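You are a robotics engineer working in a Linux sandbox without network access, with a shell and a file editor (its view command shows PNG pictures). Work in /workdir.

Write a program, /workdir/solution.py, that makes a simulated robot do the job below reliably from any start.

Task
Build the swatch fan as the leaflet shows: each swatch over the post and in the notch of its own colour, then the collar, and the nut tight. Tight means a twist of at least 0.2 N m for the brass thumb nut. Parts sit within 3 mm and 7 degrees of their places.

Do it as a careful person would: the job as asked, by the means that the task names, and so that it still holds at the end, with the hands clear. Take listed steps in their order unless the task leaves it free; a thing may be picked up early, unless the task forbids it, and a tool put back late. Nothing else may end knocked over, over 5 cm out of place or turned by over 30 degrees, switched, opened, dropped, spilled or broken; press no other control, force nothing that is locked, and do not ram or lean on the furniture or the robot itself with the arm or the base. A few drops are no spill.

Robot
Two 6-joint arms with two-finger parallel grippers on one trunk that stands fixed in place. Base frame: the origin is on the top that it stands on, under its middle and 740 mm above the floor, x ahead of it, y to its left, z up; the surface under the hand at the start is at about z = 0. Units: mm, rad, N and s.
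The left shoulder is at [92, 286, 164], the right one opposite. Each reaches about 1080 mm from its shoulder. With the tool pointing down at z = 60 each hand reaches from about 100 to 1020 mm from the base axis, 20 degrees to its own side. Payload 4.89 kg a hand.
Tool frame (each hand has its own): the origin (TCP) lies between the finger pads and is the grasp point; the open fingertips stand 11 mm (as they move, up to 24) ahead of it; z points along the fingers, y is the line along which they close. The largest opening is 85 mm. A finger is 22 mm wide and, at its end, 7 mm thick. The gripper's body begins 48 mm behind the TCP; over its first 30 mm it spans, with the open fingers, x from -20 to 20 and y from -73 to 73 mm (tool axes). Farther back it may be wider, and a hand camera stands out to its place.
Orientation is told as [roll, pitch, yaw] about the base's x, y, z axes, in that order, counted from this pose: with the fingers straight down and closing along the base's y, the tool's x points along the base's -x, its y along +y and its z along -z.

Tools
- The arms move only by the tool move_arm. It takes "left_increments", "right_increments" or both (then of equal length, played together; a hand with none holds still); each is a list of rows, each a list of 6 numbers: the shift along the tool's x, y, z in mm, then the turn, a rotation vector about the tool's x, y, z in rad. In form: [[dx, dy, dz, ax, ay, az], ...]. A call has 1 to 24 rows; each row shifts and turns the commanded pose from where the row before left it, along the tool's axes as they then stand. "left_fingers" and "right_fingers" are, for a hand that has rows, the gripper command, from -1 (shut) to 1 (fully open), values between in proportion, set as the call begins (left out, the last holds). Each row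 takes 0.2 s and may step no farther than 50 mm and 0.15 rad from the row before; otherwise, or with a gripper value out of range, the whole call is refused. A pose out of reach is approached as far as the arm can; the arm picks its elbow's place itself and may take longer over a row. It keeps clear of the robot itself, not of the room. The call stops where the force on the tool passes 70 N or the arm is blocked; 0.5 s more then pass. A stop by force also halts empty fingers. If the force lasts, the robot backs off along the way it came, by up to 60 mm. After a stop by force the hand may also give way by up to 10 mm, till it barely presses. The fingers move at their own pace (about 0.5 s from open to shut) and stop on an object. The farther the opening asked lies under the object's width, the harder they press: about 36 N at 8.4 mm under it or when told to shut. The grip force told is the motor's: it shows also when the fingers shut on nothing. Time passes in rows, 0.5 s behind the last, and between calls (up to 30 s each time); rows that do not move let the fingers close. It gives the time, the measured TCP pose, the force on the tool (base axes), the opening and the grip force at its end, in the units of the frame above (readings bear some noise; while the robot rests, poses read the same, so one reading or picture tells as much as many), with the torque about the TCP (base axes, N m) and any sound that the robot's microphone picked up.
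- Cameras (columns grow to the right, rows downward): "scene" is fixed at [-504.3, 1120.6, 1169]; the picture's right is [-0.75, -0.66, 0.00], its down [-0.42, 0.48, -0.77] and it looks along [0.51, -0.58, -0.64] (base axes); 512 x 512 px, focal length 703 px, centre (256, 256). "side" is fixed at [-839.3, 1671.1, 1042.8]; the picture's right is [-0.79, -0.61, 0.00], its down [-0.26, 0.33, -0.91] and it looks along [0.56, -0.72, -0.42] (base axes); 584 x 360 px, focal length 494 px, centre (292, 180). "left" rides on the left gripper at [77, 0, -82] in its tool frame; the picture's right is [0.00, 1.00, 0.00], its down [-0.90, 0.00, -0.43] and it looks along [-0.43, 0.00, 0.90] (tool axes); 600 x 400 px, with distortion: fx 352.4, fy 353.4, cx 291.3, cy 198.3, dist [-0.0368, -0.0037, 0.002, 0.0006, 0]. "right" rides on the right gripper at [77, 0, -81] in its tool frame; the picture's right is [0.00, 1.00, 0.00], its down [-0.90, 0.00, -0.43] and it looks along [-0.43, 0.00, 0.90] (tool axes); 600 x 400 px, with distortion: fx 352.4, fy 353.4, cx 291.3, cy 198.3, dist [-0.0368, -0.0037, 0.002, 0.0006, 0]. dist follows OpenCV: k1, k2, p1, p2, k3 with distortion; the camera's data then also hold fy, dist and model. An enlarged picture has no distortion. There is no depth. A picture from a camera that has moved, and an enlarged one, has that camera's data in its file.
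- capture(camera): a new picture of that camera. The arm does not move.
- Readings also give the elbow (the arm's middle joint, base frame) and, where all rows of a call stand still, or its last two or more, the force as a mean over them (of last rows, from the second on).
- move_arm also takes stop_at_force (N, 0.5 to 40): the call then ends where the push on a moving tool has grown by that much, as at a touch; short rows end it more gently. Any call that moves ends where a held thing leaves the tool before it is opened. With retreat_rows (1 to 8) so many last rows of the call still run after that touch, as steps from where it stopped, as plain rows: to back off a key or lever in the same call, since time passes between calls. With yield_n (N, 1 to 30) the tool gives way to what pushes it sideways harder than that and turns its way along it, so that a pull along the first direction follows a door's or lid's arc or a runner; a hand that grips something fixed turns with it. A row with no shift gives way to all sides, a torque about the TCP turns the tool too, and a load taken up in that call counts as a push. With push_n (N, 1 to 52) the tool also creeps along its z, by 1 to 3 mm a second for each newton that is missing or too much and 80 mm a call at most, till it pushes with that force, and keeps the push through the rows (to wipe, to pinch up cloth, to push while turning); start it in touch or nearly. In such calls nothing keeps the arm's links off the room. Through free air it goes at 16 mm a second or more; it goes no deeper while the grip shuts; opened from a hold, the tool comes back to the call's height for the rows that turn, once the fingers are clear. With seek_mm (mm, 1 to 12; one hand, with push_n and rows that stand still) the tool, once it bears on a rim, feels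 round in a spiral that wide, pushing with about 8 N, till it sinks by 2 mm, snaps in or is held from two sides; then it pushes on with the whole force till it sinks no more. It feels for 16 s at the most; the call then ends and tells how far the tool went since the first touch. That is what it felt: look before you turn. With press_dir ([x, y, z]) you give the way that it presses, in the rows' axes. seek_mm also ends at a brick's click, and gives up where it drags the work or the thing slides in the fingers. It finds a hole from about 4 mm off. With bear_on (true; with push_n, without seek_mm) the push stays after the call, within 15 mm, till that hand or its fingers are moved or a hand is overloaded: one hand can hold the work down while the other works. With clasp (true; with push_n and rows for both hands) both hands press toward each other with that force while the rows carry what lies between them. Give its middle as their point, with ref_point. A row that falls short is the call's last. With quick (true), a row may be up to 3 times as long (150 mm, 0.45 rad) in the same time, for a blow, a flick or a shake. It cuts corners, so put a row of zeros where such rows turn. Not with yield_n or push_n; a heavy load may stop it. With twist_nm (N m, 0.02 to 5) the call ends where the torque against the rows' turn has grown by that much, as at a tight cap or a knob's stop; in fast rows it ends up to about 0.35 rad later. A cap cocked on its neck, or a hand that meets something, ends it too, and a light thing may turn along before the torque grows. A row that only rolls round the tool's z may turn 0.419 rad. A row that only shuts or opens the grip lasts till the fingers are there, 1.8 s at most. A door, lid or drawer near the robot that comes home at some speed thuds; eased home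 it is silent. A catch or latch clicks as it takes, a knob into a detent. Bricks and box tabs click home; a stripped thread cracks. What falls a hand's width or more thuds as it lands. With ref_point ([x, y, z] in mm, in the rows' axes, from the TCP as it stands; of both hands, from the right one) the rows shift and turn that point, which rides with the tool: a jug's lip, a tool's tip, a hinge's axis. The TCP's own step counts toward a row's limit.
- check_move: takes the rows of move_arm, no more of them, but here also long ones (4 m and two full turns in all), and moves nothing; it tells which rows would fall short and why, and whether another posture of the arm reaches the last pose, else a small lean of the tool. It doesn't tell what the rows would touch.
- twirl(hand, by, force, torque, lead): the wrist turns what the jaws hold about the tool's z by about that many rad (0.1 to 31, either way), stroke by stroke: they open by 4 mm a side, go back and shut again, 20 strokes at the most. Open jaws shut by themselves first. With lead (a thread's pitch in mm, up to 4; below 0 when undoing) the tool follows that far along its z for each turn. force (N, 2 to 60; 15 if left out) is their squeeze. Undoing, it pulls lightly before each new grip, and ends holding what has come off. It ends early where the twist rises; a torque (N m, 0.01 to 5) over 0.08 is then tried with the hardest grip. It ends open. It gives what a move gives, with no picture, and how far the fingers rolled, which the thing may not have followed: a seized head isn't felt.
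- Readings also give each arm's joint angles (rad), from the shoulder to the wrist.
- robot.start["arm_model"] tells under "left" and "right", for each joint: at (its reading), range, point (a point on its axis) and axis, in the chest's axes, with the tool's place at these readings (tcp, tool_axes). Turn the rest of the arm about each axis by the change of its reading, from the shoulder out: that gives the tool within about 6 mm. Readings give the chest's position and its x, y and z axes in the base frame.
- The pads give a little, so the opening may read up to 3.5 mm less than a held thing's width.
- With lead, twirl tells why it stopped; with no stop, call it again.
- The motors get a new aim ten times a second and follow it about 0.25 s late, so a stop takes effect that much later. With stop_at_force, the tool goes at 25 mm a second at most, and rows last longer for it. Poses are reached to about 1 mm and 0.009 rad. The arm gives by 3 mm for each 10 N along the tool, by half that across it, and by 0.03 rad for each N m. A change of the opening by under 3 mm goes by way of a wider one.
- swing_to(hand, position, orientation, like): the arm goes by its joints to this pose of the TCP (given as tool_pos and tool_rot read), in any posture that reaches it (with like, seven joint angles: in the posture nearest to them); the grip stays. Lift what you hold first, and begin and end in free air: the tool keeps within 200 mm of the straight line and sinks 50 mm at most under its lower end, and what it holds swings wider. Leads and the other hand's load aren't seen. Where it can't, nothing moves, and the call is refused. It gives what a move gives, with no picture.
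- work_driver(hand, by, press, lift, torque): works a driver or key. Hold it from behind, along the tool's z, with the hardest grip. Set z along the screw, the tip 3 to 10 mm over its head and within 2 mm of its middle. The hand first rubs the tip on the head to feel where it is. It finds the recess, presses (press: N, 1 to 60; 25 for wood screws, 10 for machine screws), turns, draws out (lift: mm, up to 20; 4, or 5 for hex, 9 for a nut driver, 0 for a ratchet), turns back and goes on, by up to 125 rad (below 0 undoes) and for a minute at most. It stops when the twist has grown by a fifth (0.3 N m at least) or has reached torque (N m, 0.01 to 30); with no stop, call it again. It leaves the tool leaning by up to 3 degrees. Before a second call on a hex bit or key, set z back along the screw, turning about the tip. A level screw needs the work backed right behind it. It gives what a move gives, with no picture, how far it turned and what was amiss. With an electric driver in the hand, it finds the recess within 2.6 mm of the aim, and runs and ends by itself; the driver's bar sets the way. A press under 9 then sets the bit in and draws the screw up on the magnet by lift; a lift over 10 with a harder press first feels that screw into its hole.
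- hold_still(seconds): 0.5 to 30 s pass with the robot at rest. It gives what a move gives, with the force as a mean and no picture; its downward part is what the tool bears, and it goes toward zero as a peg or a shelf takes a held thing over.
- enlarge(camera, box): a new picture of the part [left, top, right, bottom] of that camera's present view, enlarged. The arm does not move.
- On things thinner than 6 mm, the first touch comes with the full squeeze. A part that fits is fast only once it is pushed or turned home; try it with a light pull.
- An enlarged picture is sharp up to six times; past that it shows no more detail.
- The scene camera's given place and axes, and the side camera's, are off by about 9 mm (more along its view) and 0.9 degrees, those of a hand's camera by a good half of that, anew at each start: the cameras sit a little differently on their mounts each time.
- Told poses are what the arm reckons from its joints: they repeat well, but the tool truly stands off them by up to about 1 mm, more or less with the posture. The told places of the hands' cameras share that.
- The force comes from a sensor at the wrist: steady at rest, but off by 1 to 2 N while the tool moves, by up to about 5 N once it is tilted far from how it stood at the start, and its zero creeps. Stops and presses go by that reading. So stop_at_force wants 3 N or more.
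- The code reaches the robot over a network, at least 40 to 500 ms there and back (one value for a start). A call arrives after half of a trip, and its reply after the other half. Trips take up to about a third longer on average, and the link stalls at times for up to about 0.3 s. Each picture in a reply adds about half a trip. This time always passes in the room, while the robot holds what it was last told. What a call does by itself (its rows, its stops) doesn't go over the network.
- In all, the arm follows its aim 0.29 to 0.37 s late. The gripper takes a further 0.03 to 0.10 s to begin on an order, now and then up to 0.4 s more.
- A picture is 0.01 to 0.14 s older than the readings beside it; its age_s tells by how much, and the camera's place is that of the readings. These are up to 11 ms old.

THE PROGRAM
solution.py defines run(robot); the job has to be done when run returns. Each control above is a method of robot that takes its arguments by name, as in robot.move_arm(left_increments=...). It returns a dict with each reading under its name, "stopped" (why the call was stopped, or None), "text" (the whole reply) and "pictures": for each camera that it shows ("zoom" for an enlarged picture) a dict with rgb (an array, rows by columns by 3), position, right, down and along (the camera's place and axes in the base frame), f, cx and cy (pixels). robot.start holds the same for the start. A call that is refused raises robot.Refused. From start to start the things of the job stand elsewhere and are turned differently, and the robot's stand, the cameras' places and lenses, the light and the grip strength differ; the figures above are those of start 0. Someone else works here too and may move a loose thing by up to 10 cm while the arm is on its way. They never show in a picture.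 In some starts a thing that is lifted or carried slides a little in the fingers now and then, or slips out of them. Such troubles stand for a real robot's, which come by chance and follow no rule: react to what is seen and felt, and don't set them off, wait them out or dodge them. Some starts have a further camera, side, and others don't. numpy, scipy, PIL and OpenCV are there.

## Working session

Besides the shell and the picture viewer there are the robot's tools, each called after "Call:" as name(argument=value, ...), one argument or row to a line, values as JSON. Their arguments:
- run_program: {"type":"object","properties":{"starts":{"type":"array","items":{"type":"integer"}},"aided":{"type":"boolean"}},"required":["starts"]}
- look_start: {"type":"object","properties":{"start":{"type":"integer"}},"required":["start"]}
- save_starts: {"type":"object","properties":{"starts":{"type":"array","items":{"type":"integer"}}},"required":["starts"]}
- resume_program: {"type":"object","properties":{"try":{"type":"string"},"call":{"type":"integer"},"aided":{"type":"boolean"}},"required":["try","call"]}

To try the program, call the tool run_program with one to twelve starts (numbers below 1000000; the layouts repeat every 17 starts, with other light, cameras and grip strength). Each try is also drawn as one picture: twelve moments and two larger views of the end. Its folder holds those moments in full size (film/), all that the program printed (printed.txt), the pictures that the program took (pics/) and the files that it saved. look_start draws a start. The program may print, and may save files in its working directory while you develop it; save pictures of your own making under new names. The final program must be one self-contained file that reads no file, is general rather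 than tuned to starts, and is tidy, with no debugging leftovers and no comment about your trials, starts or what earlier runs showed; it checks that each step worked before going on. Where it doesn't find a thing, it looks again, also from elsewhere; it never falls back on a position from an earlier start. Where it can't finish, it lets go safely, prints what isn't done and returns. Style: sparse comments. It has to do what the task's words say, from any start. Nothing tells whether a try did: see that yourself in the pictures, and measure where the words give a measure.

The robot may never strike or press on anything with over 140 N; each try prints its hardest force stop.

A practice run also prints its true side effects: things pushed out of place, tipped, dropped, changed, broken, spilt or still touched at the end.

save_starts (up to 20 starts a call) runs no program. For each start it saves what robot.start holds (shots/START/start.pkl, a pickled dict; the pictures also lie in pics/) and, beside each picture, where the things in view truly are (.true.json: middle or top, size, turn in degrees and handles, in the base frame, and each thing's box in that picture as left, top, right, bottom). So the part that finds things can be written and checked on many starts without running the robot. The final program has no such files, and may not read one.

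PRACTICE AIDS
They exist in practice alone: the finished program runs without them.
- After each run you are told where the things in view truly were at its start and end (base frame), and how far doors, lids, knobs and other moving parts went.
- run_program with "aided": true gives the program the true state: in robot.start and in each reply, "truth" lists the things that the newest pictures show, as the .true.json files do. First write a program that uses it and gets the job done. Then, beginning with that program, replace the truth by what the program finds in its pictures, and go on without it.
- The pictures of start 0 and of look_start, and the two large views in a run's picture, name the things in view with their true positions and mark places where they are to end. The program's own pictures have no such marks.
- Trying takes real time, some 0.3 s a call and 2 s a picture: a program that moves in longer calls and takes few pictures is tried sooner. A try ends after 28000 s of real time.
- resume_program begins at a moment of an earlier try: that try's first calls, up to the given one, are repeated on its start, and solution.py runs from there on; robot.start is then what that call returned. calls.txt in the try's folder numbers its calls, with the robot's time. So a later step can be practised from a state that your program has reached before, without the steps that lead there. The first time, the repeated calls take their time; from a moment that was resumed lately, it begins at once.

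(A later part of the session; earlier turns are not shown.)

View /tmp/a.png

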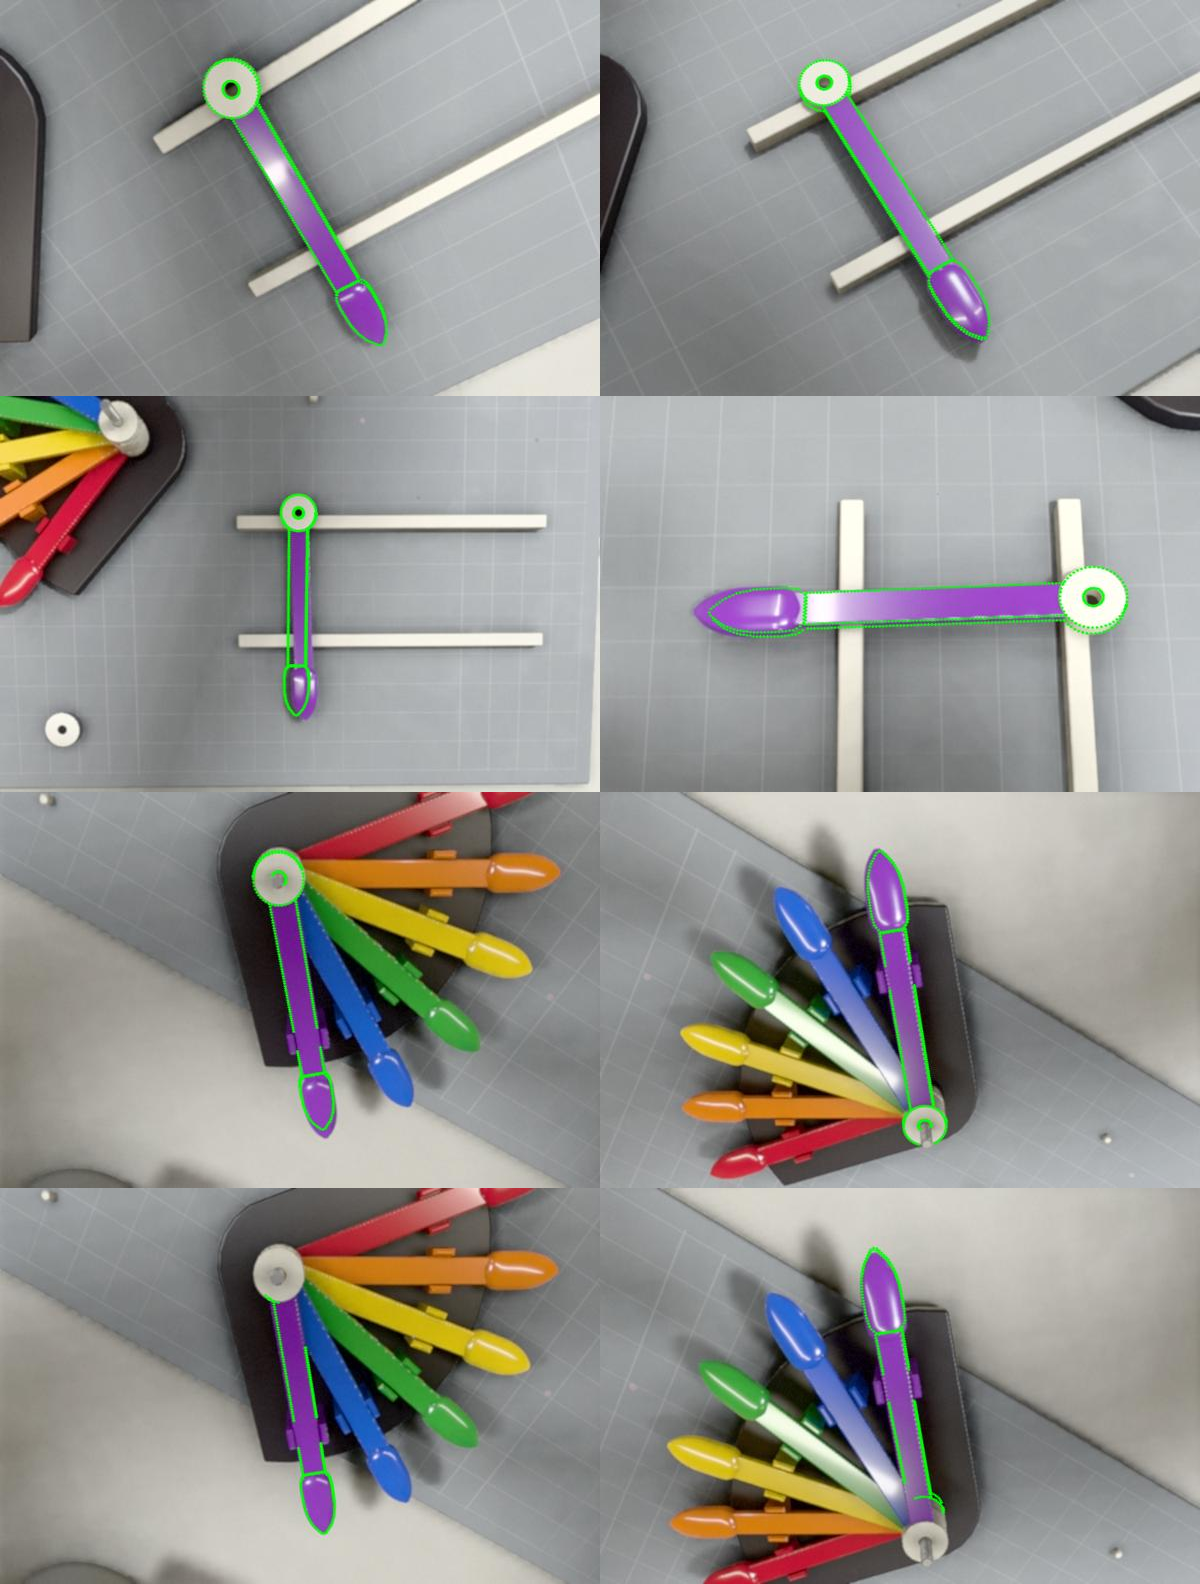

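```bash
cd /workdir; wc -l dev/*.py; cat dev/core.py
```

```text
   308 dev/arm.py
   149 dev/arm_old.py
    48 dev/base.py
    37 dev/bundle.py
   386 dev/core.py
   237 dev/core_old.py
    16 dev/draw.py
    14 dev/exp.py
     7 dev/fit2.py
    33 dev/fit3.py
    13 dev/fit4.py
    30 dev/fit5.py
    30 dev/fitstand.py
   113 dev/hooks.py
   406 dev/job.py
     4 dev/mk.py
    17 dev/off.py
    42 dev/paramfit.py
    68 dev/parts.py
   116 dev/parts_old.py
    19 dev/reg.py
    15 dev/resume.py
     9 dev/sheet.py
    23 dev/t_cal.py
   167 dev/things.py
    37 dev/tri.py
    59 dev/x_insert.py
    27 dev/x_nut.py
    73 dev/x_seq.py
    26 dev/x_survey.py
  2529 total
import copy
import math
from functools import cache, cached_property

import cv2
import numpy as np
from scipy.spatial.transform import Rotation

UP = np.array([0.0, 0.0, 1.0])
HUES = dict(red=(-5, 16), orange=(27, 13), yellow=(50, 12), green=(119, 35), blue=(224, 24), purple=(278, 26),
            brass=(44, 12))
TINTS = list(HUES) + ["pale", "dark"]
inv = np.linalg.inv
norm = np.linalg.norm


def unit(v):
    return v / norm(v, axis=-1, keepdims=True)


def wrap(a):
    return (a + math.pi) % (2 * math.pi) - math.pi


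def best(scored):
    return max(scored, key=lambda pair: pair[1], default=(None, 0.0))


def ramp(x, zero, one):
    return np.clip((x - zero) / (one - zero), 0, 1)


def turn(vector):
    return cv2.Rodrigues(np.asarray(vector, float))[0]


def about_z(angle):
    return turn([0, 0, angle])


def frame(rot=np.eye(3), pos=(0, 0, 0)):
    T = np.eye(4)
    T[:3, :3], T[:3, 3] = rot, pos
    return T


def nudge(x):
    return frame(turn(x[3:6]), x[:3])


def shifted(T, by):
    return frame(T[:3, :3], T[:3, 3] + by)


def rotvec(rot):
    return Rotation.from_matrix(rot).as_rotvec()


def carry(T, points):
    return np.asarray(points, float) @ T[:3, :3].T + T[:3, 3]


def ring(radius, z, n=24, phase=0.0):
    a = phase + np.arange(n) * 2 * math.pi / n
    return np.c_[radius * np.cos(a), radius * np.sin(a), np.full(n, float(z))]


def flat(corners, z):
    return np.c_[np.asarray(corners, float), np.full(len(corners), float(z))]


def rect(x0, x1, y0, y1, z):
    return flat([(x0, y0), (x1, y0), (x1, y1), (x0, y1)], z)


class Model:
    """Convex solids and their edges, as sample points with the two faces that meet there."""

    def __init__(self, step=1.2):
        self.step = step
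        self.edges = np.zeros((0, 14))
        self.solids = []

    def edge(self, a, b, n1, n2, weight):
        n = max(1, int(norm(b - a) / self.step))
        points = a + (b - a) * ((np.arange(n) + 0.5) / n)[:, None]
        rest = np.r_[unit(b - a), n1, n2, float(n1 @ n2 < 0.8), weight]
        return np.c_[points, np.tile(rest, (n, 1))]

    def solid(self, low, high, weights=(1, 1, 1)):
        """A prism or frustum between two anticlockwise rings; weights for its low, side and high edges."""
        n = len(low)
        sides = unit(np.cross(np.roll(low, -1, 0) - low, high - low))
        top = unit(np.cross(high - high.mean(0), np.roll(high, -1, 0) - high.mean(0)).sum(0))
        rows = [self.edges]
        for i in range(n):
            j = (i + 1) % n
            for a, b, other, w in ((low[i], low[j], -top, weights[0]), (low[i], high[i], sides[i - 1], weights[1]),
                                   (high[i], high[j], top, weights[2])):
                if w:
                    rows.append(self.edge(a, b, sides[i], other, w))
        self.edges = np.vstack(rows)
        normals = np.vstack([sides, top, -top])
        offsets = np.sum(normals * np.vstack([low, high[0], low[0]]), 1)
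        self.solids.append((normals, offsets, np.vstack([low, high])))
        return self

    def lines(self, corners, facing, weight=1.0):
        for a, b in zip(corners[:-1], corners[1:]):
            rows = self.edge(np.array(a, float), np.array(b, float), facing, facing, weight)
            rows[:, 12] = 1.0
            self.edges = np.vstack([self.edges, rows])
        return self

    def circle(self, radius, z, weight=1.0, facing=UP):
        points = ring(radius, z, 32)
        return self.lines(np.vstack([points, points[:1]]), facing, weight)

    def add(self, other, T=np.eye(4), weight=1.0):
        e = other.edges.copy()
        e[:, :3] = carry(T, e[:, :3])
        e[:, 3:12] = (e[:, 3:12].reshape(-1, 3) @ T[:3, :3].T).reshape(-1, 9)
        e[:, 13] *= weight
        self.edges = np.vstack([self.edges, e[e[:, 13] > 0]])
        for normals, offsets, corners in other.solids:
            normals = normals @ T[:3, :3].T
            self.solids.append((normals, offsets + normals @ T[:3, 3], carry(T, corners)))
        return self

    def hides(self, points, eye):
        ray = eye - points
        start = points + 0.25 * unit(ray)
        hidden = np.zeros(len(points), bool)
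        for normals, offsets, _ in self.solids:
            slope = ray @ normals.T
            slope[np.abs(slope) < 1e-9] = 1e-9
            t = (offsets - 0.02 - start @ normals.T) / slope
            enter = np.where(slope < 0, t, 0).max(1).clip(0)
            hidden |= enter < np.where(slope > 0, t, 1).min(1)
        return hidden

    def room(self, points):
        """Roughly how far these points keep from the solids."""
        return min(((points @ normals.T - offsets).max(1).min() for normals, offsets, _ in self.solids), default=math.inf)

    def visible(self, eye):
        e = self.edges
        ray = eye - e[:, :3]
        a, b = np.sum(ray * e[:, 6:9], 1) > 0, np.sum(ray * e[:, 9:12], 1) > 0
        e = e[(a != b) | (a & b & (e[:, 12] > 0))]
        return e[~self.hides(e[:, :3], eye)]


class View:
    """A picture with its camera; mount is the correction of the told camera frame."""

    def __init__(self, pic, mount=np.eye(4), white=None):
        self.rgb = np.ascontiguousarray(pic["rgb"])
        self.f = np.array([pic["f"], pic.get("fy", pic["f"])], float)
        self.c = np.array([pic["cx"], pic["cy"]], float)
        if pic.get("dist") is not None:
            K = np.array([[self.f[0], 0, self.c[0]], [0, self.f[1], self.c[1]], [0, 0, 1]])
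            self.rgb = cv2.undistort(self.rgb, K, np.asarray(pic["dist"], float))
        u, _, v = np.linalg.svd(np.array([pic["right"], pic["down"], pic["along"]], float).T)
        self.told = frame(u @ v, pic["position"])
        self.T = self.told @ mount
        self.cover = Model()
        self.white = self.grey_level() if white is None else white
        self.size = np.array(self.rgb.shape[1::-1])
        self.smooth = cv2.GaussianBlur(np.sqrt(self.rgb.astype(np.float32) / 255 + 0.01), (0, 0), 0.9)

    def grey_level(self):
        px = self.rgb[::4, ::4].reshape(-1, 3) + 1.0
        level = px.mean(1)
        grey = (level >= np.percentile(level, 40)) & (px.min(1) > 0.55 * px.max(1))
        return np.median(px[grey] / level[grey, None], 0) * np.median(level[grey]) if grey.any() else np.full(3, 128.0)

    @cached_property
    def tints(self):
        """How much each pixel shows of each of TINTS; last, whether it is in open view."""
        balanced = cv2.GaussianBlur((self.rgb / self.white).astype(np.float32), (0, 0), 0.8)
        hue, saturation, value = cv2.split(cv2.cvtColor(balanced, cv2.COLOR_RGB2HSV))
        vivid = ramp(saturation, 0.2, 0.45) * ramp(value, 0.25, 0.45)
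        layers = [vivid * ramp(abs((hue - mid + 180) % 360 - 180), wide, 0.6 * wide) for mid, wide in HUES.values()]
        layers += [ramp(value, 0.6, 1.3) * ramp(saturation, 0.45, 0.25), ramp(value, 0.75, 0.35)]
        clear = np.zeros(hue.shape, np.float32)
        clear[1:-1, 1:-1] = 1
        for _, _, corners in self.cover.solids:
            cv2.fillConvexPoly(clear, cv2.convexHull(self.pixels(corners).astype(np.int32)), 0)
        return np.dstack(layers + [np.ones_like(clear)]) * clear[..., None]

    def among(self, scene):
        view = copy.copy(self)
        view.cover = Model().add(self.cover).add(scene)
        return view

    @property
    def eye(self):
        return self.T[:3, 3]

    def pixels(self, points, T=None):
        T = self.T if T is None else T
        d = (np.asarray(points, float) - T[:3, 3]) @ T[:3, :3]
        return self.c + self.f * d[..., :2] / np.maximum(d[..., 2:], 1.0) - 0.5

    def ray(self, pixel):
        d = (np.asarray(pixel, float) + 0.5 - self.c) / self.f
        return np.concatenate([d, np.ones(d.shape[:-1] + (1,))], -1) @ self.T[:3, :3].T

    def on_level(self, pixel, z):
        d = self.ray(pixel)
        return self.eye + d * (z - self.eye[2]) / d[..., 2:]

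    def scale(self, point):
        return self.f[0] / norm(self.eye - point)

    def shows(self, points, margin=3):
        points = np.atleast_2d(points)
        px = self.pixels(points)
        return np.all((px >= margin) & (px < self.size - margin), 1) & ~self.cover.hides(points, self.eye)

    def sample(self, px):
        px = px.astype(np.float32)
        return cv2.remap(self.smooth, px[..., 0], px[..., 1], cv2.INTER_LINEAR, borderMode=cv2.BORDER_REPLICATE)


def match_edges(view, model, T, reach):
    """For each visible edge sample, the nearest strong picture edge within reach (mm)."""
    e = model.visible(carry(inv(T), view.eye))
    e = e[view.shows(carry(T, e[:, :3]))] if len(e) else e
    if len(e) < 3:
        return None
    points = carry(T, e[:, :3])
    px = view.pixels(points)
    along = unit(view.pixels(points + 0.2 * e[:, 3:6] @ T[:3, :3].T) - px + 1e-9)
    across = along[:, ::-1] * [1, -1]
    scale = view.scale(points.mean(0))
    span = int(max(2.5, reach * scale)) + 2
    steps = np.arange(-span, span + 1.0)
    line = px[:, None] + steps[None, :, None] * across[:, None]
    wide = max(1.0, 0.2 * scale)
    profile = sum(view.sample(line + k * wide * along[:, None]) for k in (-1, -0.5, 0, 0.5, 1)) / 5
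    grad = norm(profile[:, 2:] - profile[:, :-2], axis=2) / 2
    mid = grad[:, 1:-1]
    floor = 2.0 * np.percentile(grad, 25) + 0.001
    peak = (mid >= grad[:, :-2]) & (mid >= grad[:, 2:]) & (mid > 1.5 * floor)
    score = peak * np.sqrt(mid) * np.exp(-0.9 * (steps[2:-2] / (span - 1.5)) ** 2)
    k, i = score.argmax(1), np.arange(len(e))
    a, b, c = grad[i, k], grad[i, k + 1], grad[i, k + 2]
    shift = steps[k + 2] + (0.5 * (a - c) / np.minimum(a - 2 * b + c, -1e-9)).clip(-0.5, 0.5)
    strength = (score[i, k] > 0) * np.clip((b - floor) / (3 * floor + 0.006), 0, 1)
    return dict(view=view, points=e[:, :3], across=across, found=px + shift[:, None] * across, scale=scale,
                weight=e[:, 13] * strength, wanted=e[:, 13])


def edge_errors(m, T, camera=None):
    return np.sum((m["view"].pixels(carry(T, m["points"]), camera) - m["found"]) * m["across"], 1) / m["scale"]


def solve(errors, weights, spread, offset, soft):
    """Robust Gauss-Newton; spread and offset give a prior on each unknown."""
    x = np.zeros(len(spread))
    r0 = errors(x)
    h = np.minimum(spread, 1.0) * 1e-3
    J = np.array([(errors(np.eye(len(x))[i] * h[i]) - r0) / h[i] for i in range(len(x))]).T
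    for _ in range(6):
        w = weights / (1 + ((r0 + J @ x) / soft) ** 2) ** 2 / (2 * soft) ** 2
        H = J.T @ (J * w[:, None]) + np.diag(spread ** -2.0)
        x = -np.linalg.solve(H, J.T @ (w * r0) + offset * spread ** -2.0)
    return x


def fit(views, model, T, spread, reaches=(3, 2, 1.2, 0.7, 0.4, 0.3), pivot=(0, 0, 0)):
    """The pose of a model from its edges, and the share of them that the pictures bear out."""
    spread, total = np.asarray(spread, float), np.zeros(6)

    def moved(x):
        return T @ frame(pos=pivot) @ nudge(x) @ frame(pos=-np.array(pivot))

    for reach in reaches:
        matches = [m for m in (match_edges(v, model, T, reach) for v in views) if m]
        if not matches:
            return T, 0.0
        weights = np.concatenate([m["weight"] for m in matches])

        def errors(x):
            return np.concatenate([edge_errors(m, moved(x)) for m in matches])

        soft = max(0.5 * reach, 0.8 / min(m["scale"] for m in matches))
        x = solve(errors, weights, spread, total, soft)
        good = np.abs(errors(x)) < max(0.2, 0.7 / min(m["scale"] for m in matches))
        T, total = moved(x), total + x
    wanted = np.concatenate([m["wanted"] for m in matches])
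    return T, float(np.sum(np.minimum(2 * weights, wanted) * good) / wanted.sum())


def slide(view, model, poses, reach, keep=1):
    """The best of these poses with their scores, each also shifted across the picture by up to reach (mm)."""
    scale = max(view.scale(T[:3, 3]) for T in poses)
    shrink = min(1.0, 2.0 / scale)
    small = cv2.resize(view.smooth, None, fx=shrink, fy=shrink, interpolation=cv2.INTER_AREA)
    gx, gy = (cv2.Sobel(small, cv2.CV_32F, a, 1 - a) / 8 for a in (1, 0))
    soft = 3 * np.median(np.hypot(gx, gy)) + 0.004
    span = int(reach * scale * shrink) + 1
    maps = []
    for a in np.arange(12) * math.pi / 12:
        across = norm(gx * math.cos(a) + gy * math.sin(a), axis=2)
        along = norm(gy * math.cos(a) - gx * math.sin(a), axis=2)
        response = cv2.GaussianBlur((across - along) / (np.hypot(across, along) + soft), (0, 0), 1.0)
        maps.append(np.pad(response, span))
    found = []
    for T in poses:
        e = model.visible(carry(inv(T), view.eye))
        points = carry(T, e[:, :3])
        seen = view.shows(points, 1.5 / shrink)
        if seen.sum() < 12:
            continue
        px = view.pixels(points[seen])
        along = view.pixels(points[seen] + 0.2 * e[seen, 3:6] @ T[:3, :3].T) - px
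        bins = np.round(np.arctan2(-along[:, 0], along[:, 1]) * 12 / math.pi).astype(int) % 12
        score = np.zeros((2 * span + 1,) * 2, np.float32)
        for (u, v), b, w in zip(np.round((px + 0.5) * shrink - 0.5).astype(int), bins, e[seen, 13]):
            score += w * maps[b][v:v + 2 * span + 1, u:u + 2 * span + 1]
        v, u = np.unravel_index(score.argmax(), score.shape)
        mid = points[seen].mean(0)
        depth = (mid - view.eye) @ view.T[:3, 2]
        moved = view.eye + depth * view.ray(view.pixels(mid) + np.array([u - span, v - span]) / shrink)
        found.append((shifted(T, moved - mid), score[v, u] / (e[seen, 13].sum() + 10)))
    return sorted(found, key=lambda f: -f[1])[:keep]


def likeness(views, probes, x):
    """How well each pose (x, y, z, yaw, pitch, roll) puts the probes (x, y, z, tint, weight) on their tints."""
    points = probes[:, :3] @ Rotation.from_euler("ZYX", x[:, 3:]).as_matrix().transpose(0, 2, 1) + x[:, None, :3]
    tint, weight = probes[:, 3].astype(int), probes[:, 4]
    got, wanted = 0.0, 0.3 * weight.clip(0).sum()
    for view in views:
        u, v = np.clip(view.pixels(points) + 0.5, 0, view.size - 1).astype(int).transpose(2, 0, 1)
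        got = got + view.tints[v, u, tint] @ weight
        wanted = wanted + view.tints[v, u, -1] @ weight.clip(0)
    return got / wanted


def search(views, probes, heights, tilt, allowed):
    """The pose whose colours the views bear out best, among the places that allowed() admits, and its score."""
    rng = np.random.default_rng(0)
    mid = np.median(probes[probes[:, 4] > 0, :3], 0)
    probes = probes - np.r_[mid, 0, 0]
    vivid = probes[(probes[:, 4] > 0) & (probes[:, 3] < len(HUES))]
    low, high = np.add(heights, mid[2])
    seeds = [np.zeros((0, 6))]
    for view in views:
        for tint in np.unique(vivid[:, 3]):
            spots, anchors = np.argwhere(view.tints[..., int(tint)] > 0.5)[:, ::-1], vivid[vivid[:, 3] == tint, :3]
            if len(spots) > 8:
                n = 5000 * len(anchors) // len(vivid)
                angles = np.c_[rng.uniform(-math.pi, math.pi, n), tilt * rng.uniform(-1, 1, n) ** 3, np.zeros(n)]
                offset = Rotation.from_euler("ZYX", angles).apply(rng.choice(anchors, n))
                level = low + (high - low) * rng.random((n, 1)) ** 2 + offset[:, 2:]
                seeds.append(np.c_[view.on_level(rng.choice(spots, n), level) - offset, angles])
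    x = np.vstack(seeds)
    for step in (8, 6, 4, 3, 2, 1.5, 1, 0.5, 0):
        x = x[allowed(x[:, :3]) & (x[:, 2] >= low) & (x[:, 2] <= high) & (abs(x[:, 4]) <= tilt)]
        if not len(x):
            return None, 0.0
        score = np.concatenate([likeness(views, probes, x[i:i + 2000]) for i in range(0, len(x), 2000)])
        top = x[np.argsort(-score)[:int(15 + 15 * step)]]
        noise = rng.normal(size=(1500, 6)) * step * [1, 1, 0, 0.015, 0.015 * (tilt > 0), 0]
        x = rng.choice(top, 1500) + noise
        x[:, :3] += unit(x[:, :3] - views[0].eye) * rng.normal(size=(1500, 1)) * 1.5 * step
        x = np.vstack([top, x])
    return frame(Rotation.from_euler("ZYX", top[0, 3:]).as_matrix(), top[0, :3]) @ frame(pos=-mid), float(score.max())


def holes(view, z, keep=40):
    """Places on this level where a small dark spot lies in an even ring, the clearest first."""
    steps = np.arange(-420.0, 421.0)
    grid = np.dstack([*np.meshgrid(steps, steps), np.zeros((len(steps),) * 2)]) + view.on_level(view.size / 2, z)
    px = view.pixels(grid)
    grey = view.sample(px).mean(2)
    band = cv2.circle(np.zeros((15, 15), np.uint8), (7, 7), 7, 1)
    low, high = cv2.erode(grey, band), cv2.dilate(grey, band)
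    score = (low - cv2.GaussianBlur(grey, (0, 0), 1.5)) / (high - low + 0.25 * low)
    peaks = (score > 0.1) & (score == cv2.dilate(score, np.ones((15, 15))))
    places = grid[peaks][np.argsort(-score[peaks])]
    return places[view.shows(places, 6)][:keep] if len(places) else places
```

```bash
cd /workdir; cat dev/arm.py dev/parts.py
```

```text
DOWN = np.diag([-1.0, 1.0, -1.0])
CAMERA = (76.9, 0.0, -81.9)
WRIST, SIDEWAYS, UPPER_ARM, FOREARM, TWIST_LIMIT = 242.0, 133.3, 425.0, 392.2, 3.02
CEILING, LEVEL = 295.0, 125.0
PITCH = 1.0


class Setback(Exception):
    """A step went wrong, and may be tried again."""


def tool_rot(yaw, pitch=0.0):
    return about_z(yaw) @ turn([0, pitch, 0]) @ DOWN


def lean_of(axis):
    """The shortest turn that takes straight up to this axis."""
    v = np.cross(UP, axis)
    return v / max(norm(v), 1e-9) * math.atan2(norm(v), axis[2])


def tilt_of(axis):
    return math.acos(np.clip(axis[2], -1, 1))


def yaw_of(rot):
    level = turn(-lean_of(rot[:, 2])) @ rot
    return math.atan2(level[1, 0], level[0, 0])


def apart(a, b):
    return norm(a[:3, 3] - b[:3, 3]), norm(rotvec(a[:3, :3].T @ b[:3, :3]))


def tip_ahead(width):
    return math.sqrt(57.5 ** 2 - (width / 2 - 6.6) ** 2) - 33.6


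def pad_model(width):
    m, tip, facing = Model(1.0), tip_ahead(width), unit(np.array([1.0, 0, -1]))
    for s in (-1, 1):
        face, inner, outer = s * (width / 2 + np.array([0.12, 1.39, 6.46]))
        rear, bend = tip - 37.8, tip - 5.5
        m.lines([(11.17, inner, bend), (11.17, inner, rear), (11.17, outer, rear), (11.17, outer, bend)], facing)
        m.lines([(-11.17, face, rear), (-11.17, face, bend)], facing)
        m.lines([(-5.6, face, tip), (5.6, face, tip)], facing)
        m.lines([(10.17, face, tip - 2.36), (10.17, outer, tip - 2.36)], facing)
    return m


def hand_model(width):
    m, tip = Model(50), tip_ahead(width)
    for s in (-1, 1):
        for x, out, z0, z1 in ((11.6, 7.5, tip - 39, tip + 0.5), (8, 14, tip - 39, tip - 8), (20, 75, -70, tip - 36)):
            y = sorted((s * (width / 2 - 0.3), s * (width / 2 + out)))
            m.solid(rect(-x, x, *y, z0), rect(-x, x, *y, z1), weights=(0, 0, 0))
    return m


@cache
def hand_points(width):
    """Points on the outside of the fingers, the gripper's body and the camera."""
    tip = tip_ahead(width)
    layers = [(5.6, 0, 7, 0), (11, 0, 7, 3), (11, 0, 14, 9), (11, 0, 16, 20), (14, 0, 28, 38), (20, 0, 55, 60)]
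    points = [(x, s * (width / 2 + y), tip - back) for half, y0, y1, back in layers for s in (-1, 1)
              for x in np.linspace(-half, half, 5) for y in np.linspace(y0, y1, 4)]
    return np.vstack([points, rect(60, 105, -25, 25, -66), rect(60, 105, -25, 25, -105), ring(45, -90, 8)])


class Arm:
    """pose is where the tool stands, aim where it was told to go, camera the camera's frame on the tool."""

    def __init__(self, robot, side):
        self.robot, self.side = robot, side
        self.out = 1.0 if side == "left" else -1.0
        self.base = np.array(robot.start["arm_model"][side]["point"][0]) + robot.start["chest position"]
        self.room, self.front = 50.0, 400.0
        self.bias = np.zeros(3)
        self.read(robot.start)
        self.aim = self.pose
        self.lens = View(robot.start["pictures"][side])
        self.white = self.lens.white
        self.camera = self.nominal = frame(self.pose[:3, :3].T @ self.lens.told[:3, :3], CAMERA)
        self.camera_fit, self.camera_wanted = 0.0, 0.9
        self.load = self.held = None

    def read(self, reply):
        side = self.side
        rot = Rotation.from_euler("xyz", reply[side + "_tool_rot"]).as_matrix() @ DOWN
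        self.pose = frame(rot, self.bias + reply[side + "_tool_pos"])
        self.width = reply[side + "_width"]
        self.reply = reply

    def call(self, control, **arguments):
        try:
            return getattr(self.robot, control)(**arguments)
        except self.robot.Refused as refusal:
            raise Setback(f"{control} was refused: {refusal}") from refusal

    def heading(self, T):
        d = (T[:3, 3] - WRIST * T[:3, 2] - self.base)[:2]
        return math.atan2(d[1], d[0]) + self.out * math.asin(min(1.0, SIDEWAYS / norm(d)))

    def twist(self, T):
        return wrap(yaw_of(T[:3, :3] @ DOWN) - self.heading(T))

    def radius(self, T):
        return norm((T[:3, 3] - WRIST * T[:3, 2] - self.base)[:2])

    def reaches(self, T):
        """Whether the joints allow this pose, with the arm in the room beside its base and the hand over the work."""
        if np.max(carry(T, hand_points(40)) @ [1, 0, -0.5]) > self.front:
            return False
        ahead = math.sqrt(max(self.radius(T) ** 2 - SIDEWAYS ** 2, 0)) - 100
        rise = T[2, 3] - WRIST * T[2, 2] - self.base[2]
        stretch = math.hypot(ahead, rise)
        if ahead < 35 or not 125 < stretch < 795 or abs(self.twist(T)) > TWIST_LIMIT:
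            return False
        bend = math.acos((UPPER_ARM ** 2 + stretch ** 2 - FOREARM ** 2) / (2 * UPPER_ARM * stretch))
        elbow = UPPER_ARM * math.cos(math.atan2(rise, ahead) + bend)
        return max(d * self.out * math.sin(self.heading(T)) for d in (elbow, ahead)) <= self.room

    def can(self, poses):
        if not all(self.reaches(T) for T in poses):
            return False
        try:
            reply = self.robot.check_move(**{self.side + "_increments": self.rows(poses, 2000, math.pi)})
        except self.robot.Refused:
            return False
        return "fall short" not in reply["text"]

    def rows(self, poses, step, swing=0.14):
        rows, at = [], self.aim
        for T in poses:
            shift, spin = T[:3, 3] - at[:3, 3], rotvec(at[:3, :3].T @ T[:3, :3])
            n = max(1, math.ceil(norm(shift) / step), math.ceil(norm(spin) / swing))
            rows += [np.r_[(at[:3, :3] @ turn(spin * i / n)).T @ shift / n, spin / n].tolist() for i in range(n)]
            at = T
        return rows

    def play(self, poses, step=40.0, swing=0.14, rest=1, **options):
        """Goes through these poses; tells whether the tool got there unhindered."""
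        goal = poses[-1] if poses else self.aim
        rows = self.rows(poses, step, swing) + [[0.0] * 6] * rest
        for i in range(0, len(rows), 24):
            self.read(self.call("move_arm", **{self.side + "_increments": rows[i:i + 24]}, **options))
            if self.reply["stopped"]:
                break
        gap, angle = apart(self.pose, goal)
        arrived = gap < 6 and angle < 0.05 and not self.reply["stopped"]
        line = (goal - self.aim)[:3, 3]
        if arrived:
            self.aim = goal
        elif len(poses) == 1 and angle < 0.05 and line.any() and "stop_at_force" in options:
            self.aim = shifted(goal, unit(line) * (unit(line) @ (self.pose - goal)[:3, 3]))
        else:
            self.aim = self.pose
        if self.load and self.width < self.load.width - 4.5:
            part, self.load = self.load, None
            part.T = self.pose @ self.held
            raise Setback(f"the {part.name} slipped out of the fingers")
        return arrived

    def move(self, poses, step=40.0, **options):
        if not self.play(poses, step, **options):
            raise Setback(f"the {self.side} arm did not get through")

    def trust(self, share):
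        """Takes this share of the gap between aim and pose as an error in the aim, the rest as the joints' sticking."""
        lag = rotvec(self.pose[:3, :3] @ self.aim[:3, :3].T)
        self.aim = frame(turn(share * lag) @ self.aim[:3, :3], self.aim[:3, 3] + share * (self.pose - self.aim)[:3, 3])

    def outside(self, pos):
        """This place, moved to where the hand can turn clear of the mast, the arm's base and what stands ahead."""
        ahead = self.base[0] + math.sqrt(max(310 ** 2 - (pos[1] - self.base[1]) ** 2, 0))
        return np.r_[max(min(pos[0], self.front - 90), ahead, 240), pos[1:]]

    def posed(self, pos, lean, twist):
        rot = turn(lean)
        return frame(rot @ tool_rot(self.heading(frame(rot @ DOWN, pos)) + twist), pos)

    def route(self, a, b, level=LEVEL):
        """Up, out from the robot, across while the wrist turns within its range, in again and down."""
        up, over = (shifted(T, UP * max(0.0, level - T[2, 3])) for T in (a, b))
        if norm((over - up)[:2, 3]) < 70 and abs(self.twist(over) - self.twist(up)) < 0.5:
            return [up, over, b]
        ends = []
        for T in (up, over):
            pos = self.outside(T[:3, 3])
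            twist = self.twist(T) + self.heading(T) - self.heading(frame(T[:3, :3], pos))
            ends.append(np.r_[pos, lean_of(-T[:3, 2]), np.clip(twist, -2.9, 2.9)])
        return [up, *(self.posed(self.outside(x[:3]), x[3:6], x[6]) for x in np.linspace(*ends, 5)), over, b]

    def travel(self, T, level=LEVEL):
        up, *across, over, _ = self.route(self.aim, T, level)
        self.move([up, up, *across, over, over, T], rest=2)

    def reach_any(self, poses):
        """Goes to the first of these poses that the arm can get to."""
        for T in poses:
            if self.can(self.route(self.aim, T)):
                self.travel(T)
                return True
        return False

    def berths(self):
        """Poses out of the other arm's way."""
        found = []
        for heading in self.out * np.array([0.5, 1.3, 0.25, 0.0]):
            ways = [(r, heading - self.out * math.asin(SIDEWAYS / r)) for r in (420, 350)]
            poses = [frame(tool_rot(heading), np.r_[(self.base + r * about_z(a)[:, 0])[:2], 250]) for r, a in ways]
            found += [T for T in poses if self.reaches(T)][:1]
        return found

    def park(self, choice=0):
        berths = self.berths()
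        berths = berths[choice:] + berths[:choice]
        if berths and apart(self.aim, berths[0])[0] > 5:
            self.reach_any(berths)

    def rise(self, axis):
        if self.aim[2, 3] < LEVEL - 1:
            self.move([shifted(self.aim, axis * (LEVEL - self.aim[2, 3]))], step=12)

    def fingers(self, width):
        self.play([], rest=3, **{self.side + "_fingers": float(np.clip(width / 42.5 - 1, -1, 1))})

    def twirl(self, by, torque):
        """Screws on by up to this angle; tells whether the twist rose."""
        self.read(self.call("twirl", hand=self.side, by=by, lead=PITCH, torque=torque))
        self.aim = self.pose
        return bool(self.reply["stopped"])

    def torque(self):
        return -np.dot(self.reply[self.side + "_moment"], self.pose[:3, 2])

    def wrench(self, torque, push):
        """Turns what lies between the fingers bit by bit, up to this twist; returns the most that it bore."""
        idle = []
        for _ in range(4):
            self.play([])
            idle.append(self.torque())
        self.fingers(0)
        felt = [0.0, 0.0, 0.0]
        while len(felt) < 36 and np.mean(felt[-3:]) < torque:
            self.play([self.aim @ frame(about_z(0.025))], swing=0.01, rest=2, **(dict(push_n=push) if push else {}))
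            felt.append(self.torque() - np.mean(idle))
        self.fingers(self.width + 12)
        self.aim = self.pose
        return np.convolve(felt, np.ones(3) / 3).max()

    def look(self, points=None, margin=0.0):
        """A picture of the whole view, or enlarged on these points."""
        mount = inv(self.nominal) @ self.camera
        if points is None:
            view = View(self.call("capture", camera=self.side)["pictures"][self.side], mount)
            self.white = view.white
        else:
            points, T, size = np.atleast_2d(points), self.pose @ self.camera, self.lens.size
            px = self.lens.pixels(points, T)
            pad = margin * self.lens.f[0] / norm(points.mean(0) - T[:3, 3])
            half = size * np.clip(np.max((np.ptp(px, axis=0) / 2 + pad) / size), 1 / 12, 0.5)
            mid = np.clip((px.min(0) + px.max(0)) / 2, half, size - half)
            box = [int(round(v)) for v in np.r_[mid - half, mid + half]]
            view = View(self.call("enlarge", camera=self.side, box=box)["pictures"]["zoom"], mount, self.white)
        seen = view.told @ inv(self.nominal)
        self.bias, self.pose = self.bias + (seen - self.pose)[:3, 3], seen
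        view.cover.add(hand_model(self.width), self.pose)
        return view

    def ready(self):
        """Opens an empty hand for a look, and learns the camera's mount till that is known well."""
        if not self.load:
            if self.width < 80:
                self.fingers(85)
            if self.camera_fit < self.camera_wanted:
                self.camera_wanted -= 0.015
                self.find_camera()

    def viewpoints(self, target, distance=300.0, unlike=None):
        """Poses that show this place above the fingers, the handiest first; from another side than the view unlike."""
        sight = self.camera[:3, 3] + distance * unit(self.camera[:3, :3] @ [0, -0.17, 1])
        found = []
        for pitch in (0.0, 0.35, 0.7):
            for yaw in np.arange(12) * math.pi / 6:
                rot = tool_rot(yaw, pitch)
                T = frame(rot, target - rot @ sight)
                alike = unit(unlike.eye - target) @ unit((T @ self.camera)[:3, 3] - target) if unlike else 0.0
                if alike < 0.92 and T[2, 3] < CEILING and self.reaches(T):
                    found.append((abs(self.twist(T) - self.twist(self.aim)) + 8 * pitch + 60 * max(0, alike - 0.8), T))
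        return [T for _, T in sorted(found, key=lambda f: f[0])]

    def find_camera(self):
        """Finds how the camera sits on its mount from pictures of the open fingers."""
        pads, spread = pad_model(self.width), [6, 6, 6, 0.015, 0.015, 0.015]
        wide = self.look()
        wide.cover = Model()
        guesses = slide(wide, pads, [shifted(self.pose, d * wide.T[:3, 2]) for d in range(-28, 29, 2)], 20, keep=8)
        guesses = [fit([wide], pads, T, spread, (1.5, 1, 0.7, 0.5, 0.4))[0] for T, _ in guesses]
        corners = pads.edges[:, :3]
        views = [self.look(carry(guesses[0], corners[s * corners[:, 1] > 0]), 6) for s in (-1, 1)]
        for view in views:
            view.cover = Model()
        T, quality = best(fit(views, pads, T, spread, (0.8, 0.6, 0.4, 0.3, 0.3)) for T in guesses)
        if quality > self.camera_fit:
            self.camera, self.camera_fit = inv(T) @ view.T, quality


COLOURS = ["red", "orange", "yellow", "green", "blue", "purple"]
BOARD, RAIL, BOSS, POST, HUB = 6.0, 15.0, 18.0, 68.0, 5.0


def notch_frame(k, z=0.0):
    return frame(about_z(math.radians(50 - 20 * k)), [0, 0, z])


def post_model():
    m = Model(1.0).solid(ring(2.85, BOSS), ring(2.85, 51.2), weights=(0, 1, 0))
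    m.solid(ring(3.02, 51.2), ring(3.02, POST - 1), weights=(0.5, 1, 0))
    return m.solid(ring(3.02, POST - 1), ring(2.03, POST), weights=(0, 0, 1))


def stand_model():
    m = Model(1.5).add(post_model(), np.eye(4))
    front = [(104.7 * math.cos(a), 104.7 * math.sin(a)) for a in np.radians(np.linspace(-65.8, 65.8, 19))]
    back = [(30.6 * math.cos(a) - 1, 30.6 * math.sin(a)) for a in np.radians(np.linspace(138.4, 221.6, 7))]
    m.solid(flat(front + back, 0), flat(front + back, 9.4), weights=(0.1, 0.1, 0.2))
    m.solid(ring(12, 10), ring(12, BOSS))
    for k in range(6):
        floor = 17.1 + HUB * k
        block = Model(1.5).solid(rect(72, 82, -9.7, 9.7, 10), rect(72, 82, -9.7, 9.7, floor), weights=(1, 1, 0.3))
        for y in ((-9.7, -6.75), (6.75, 9.7)):
            block.solid(rect(72, 82, *y, floor), rect(72, 82, *y, floor + 4.95), weights=(0, 0.5, 0.2))
        m.add(block, notch_frame(k))
    return m


def washer_model(height):
    return Model().solid(ring(11.07, 0), ring(11.07, height), weights=(1, 1, 2)).circle(3.29, height, 2)


def swatch_model():
    m = washer_model(HUB)
    m.solid(rect(9, 98, -5.9, 5.9, 0.5), rect(9, 98, -5.9, 5.9, 4.2), weights=(0.3, 0, 0.3))
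    half = [(97.5, 5), (101, 7.7), (106, 8.3), (116, 8.1), (122, 7), (127, 4.9), (132, 0.9)]
    nail = [(x, -y) for x, y in half] + half[::-1]
    return m.solid(flat(nail, 0.3), flat(nail, 4.0), weights=(0.2, 0, 0.2))


def nut_model():
    m = Model().solid(ring(6, 0), ring(6, 4), weights=(0, 0, 0))
    m.solid(ring(13, 4, 12, math.pi / 12), ring(13, 13, 12, math.pi / 12), weights=(1, 0.5, 2))
    return m.circle(3.29, 13, 2)


def probe(points, tint, weight):
    return np.c_[points, np.full(len(points), TINTS.index(tint)), np.full(len(points), weight)]


def swatch_probes(colour):
    stem = [(x, y * (-1) ** i) for i, x in enumerate(range(15, 128, 4)) for y in [3.5 if x < 122 else 0]]
    flanks = [(x, y) for x in range(20, 130, 15) for y in (-13, 13)] + [(139, 0), (145, 0)]
    hub = ring(7.5, HUB, 8)
    return np.vstack([probe(flat(stem + [(110, 6), (110, -6)], 4), colour, 1), probe(flat(flanks, 4), colour, -1.5),
                      probe(hub, colour, -1), probe(hub, "pale", 1), probe([(0, 0, HUB)], "pale", -2)])


def stand_probes():
    rows = [probe(flat([(-20, 0), (0, 35), (0, -35), (40, 0), (45, 40), (45, -40), (96, 0)], 10), "dark", 0.5)]
    for k, colour in enumerate(COLOURS):
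        notch = notch_frame(k, 17.1 + HUB * k)
        inside = [(77, 0, 0), (74, 3, 0), (80, -3, 0), (77, 8, 4), (77, -8, 4)]
        rows += [probe(carry(notch, inside), colour, 1), probe(carry(notch, [(77, 20, 0), (77, -20, 0)]), colour, -1)]
    return np.vstack(rows)
```

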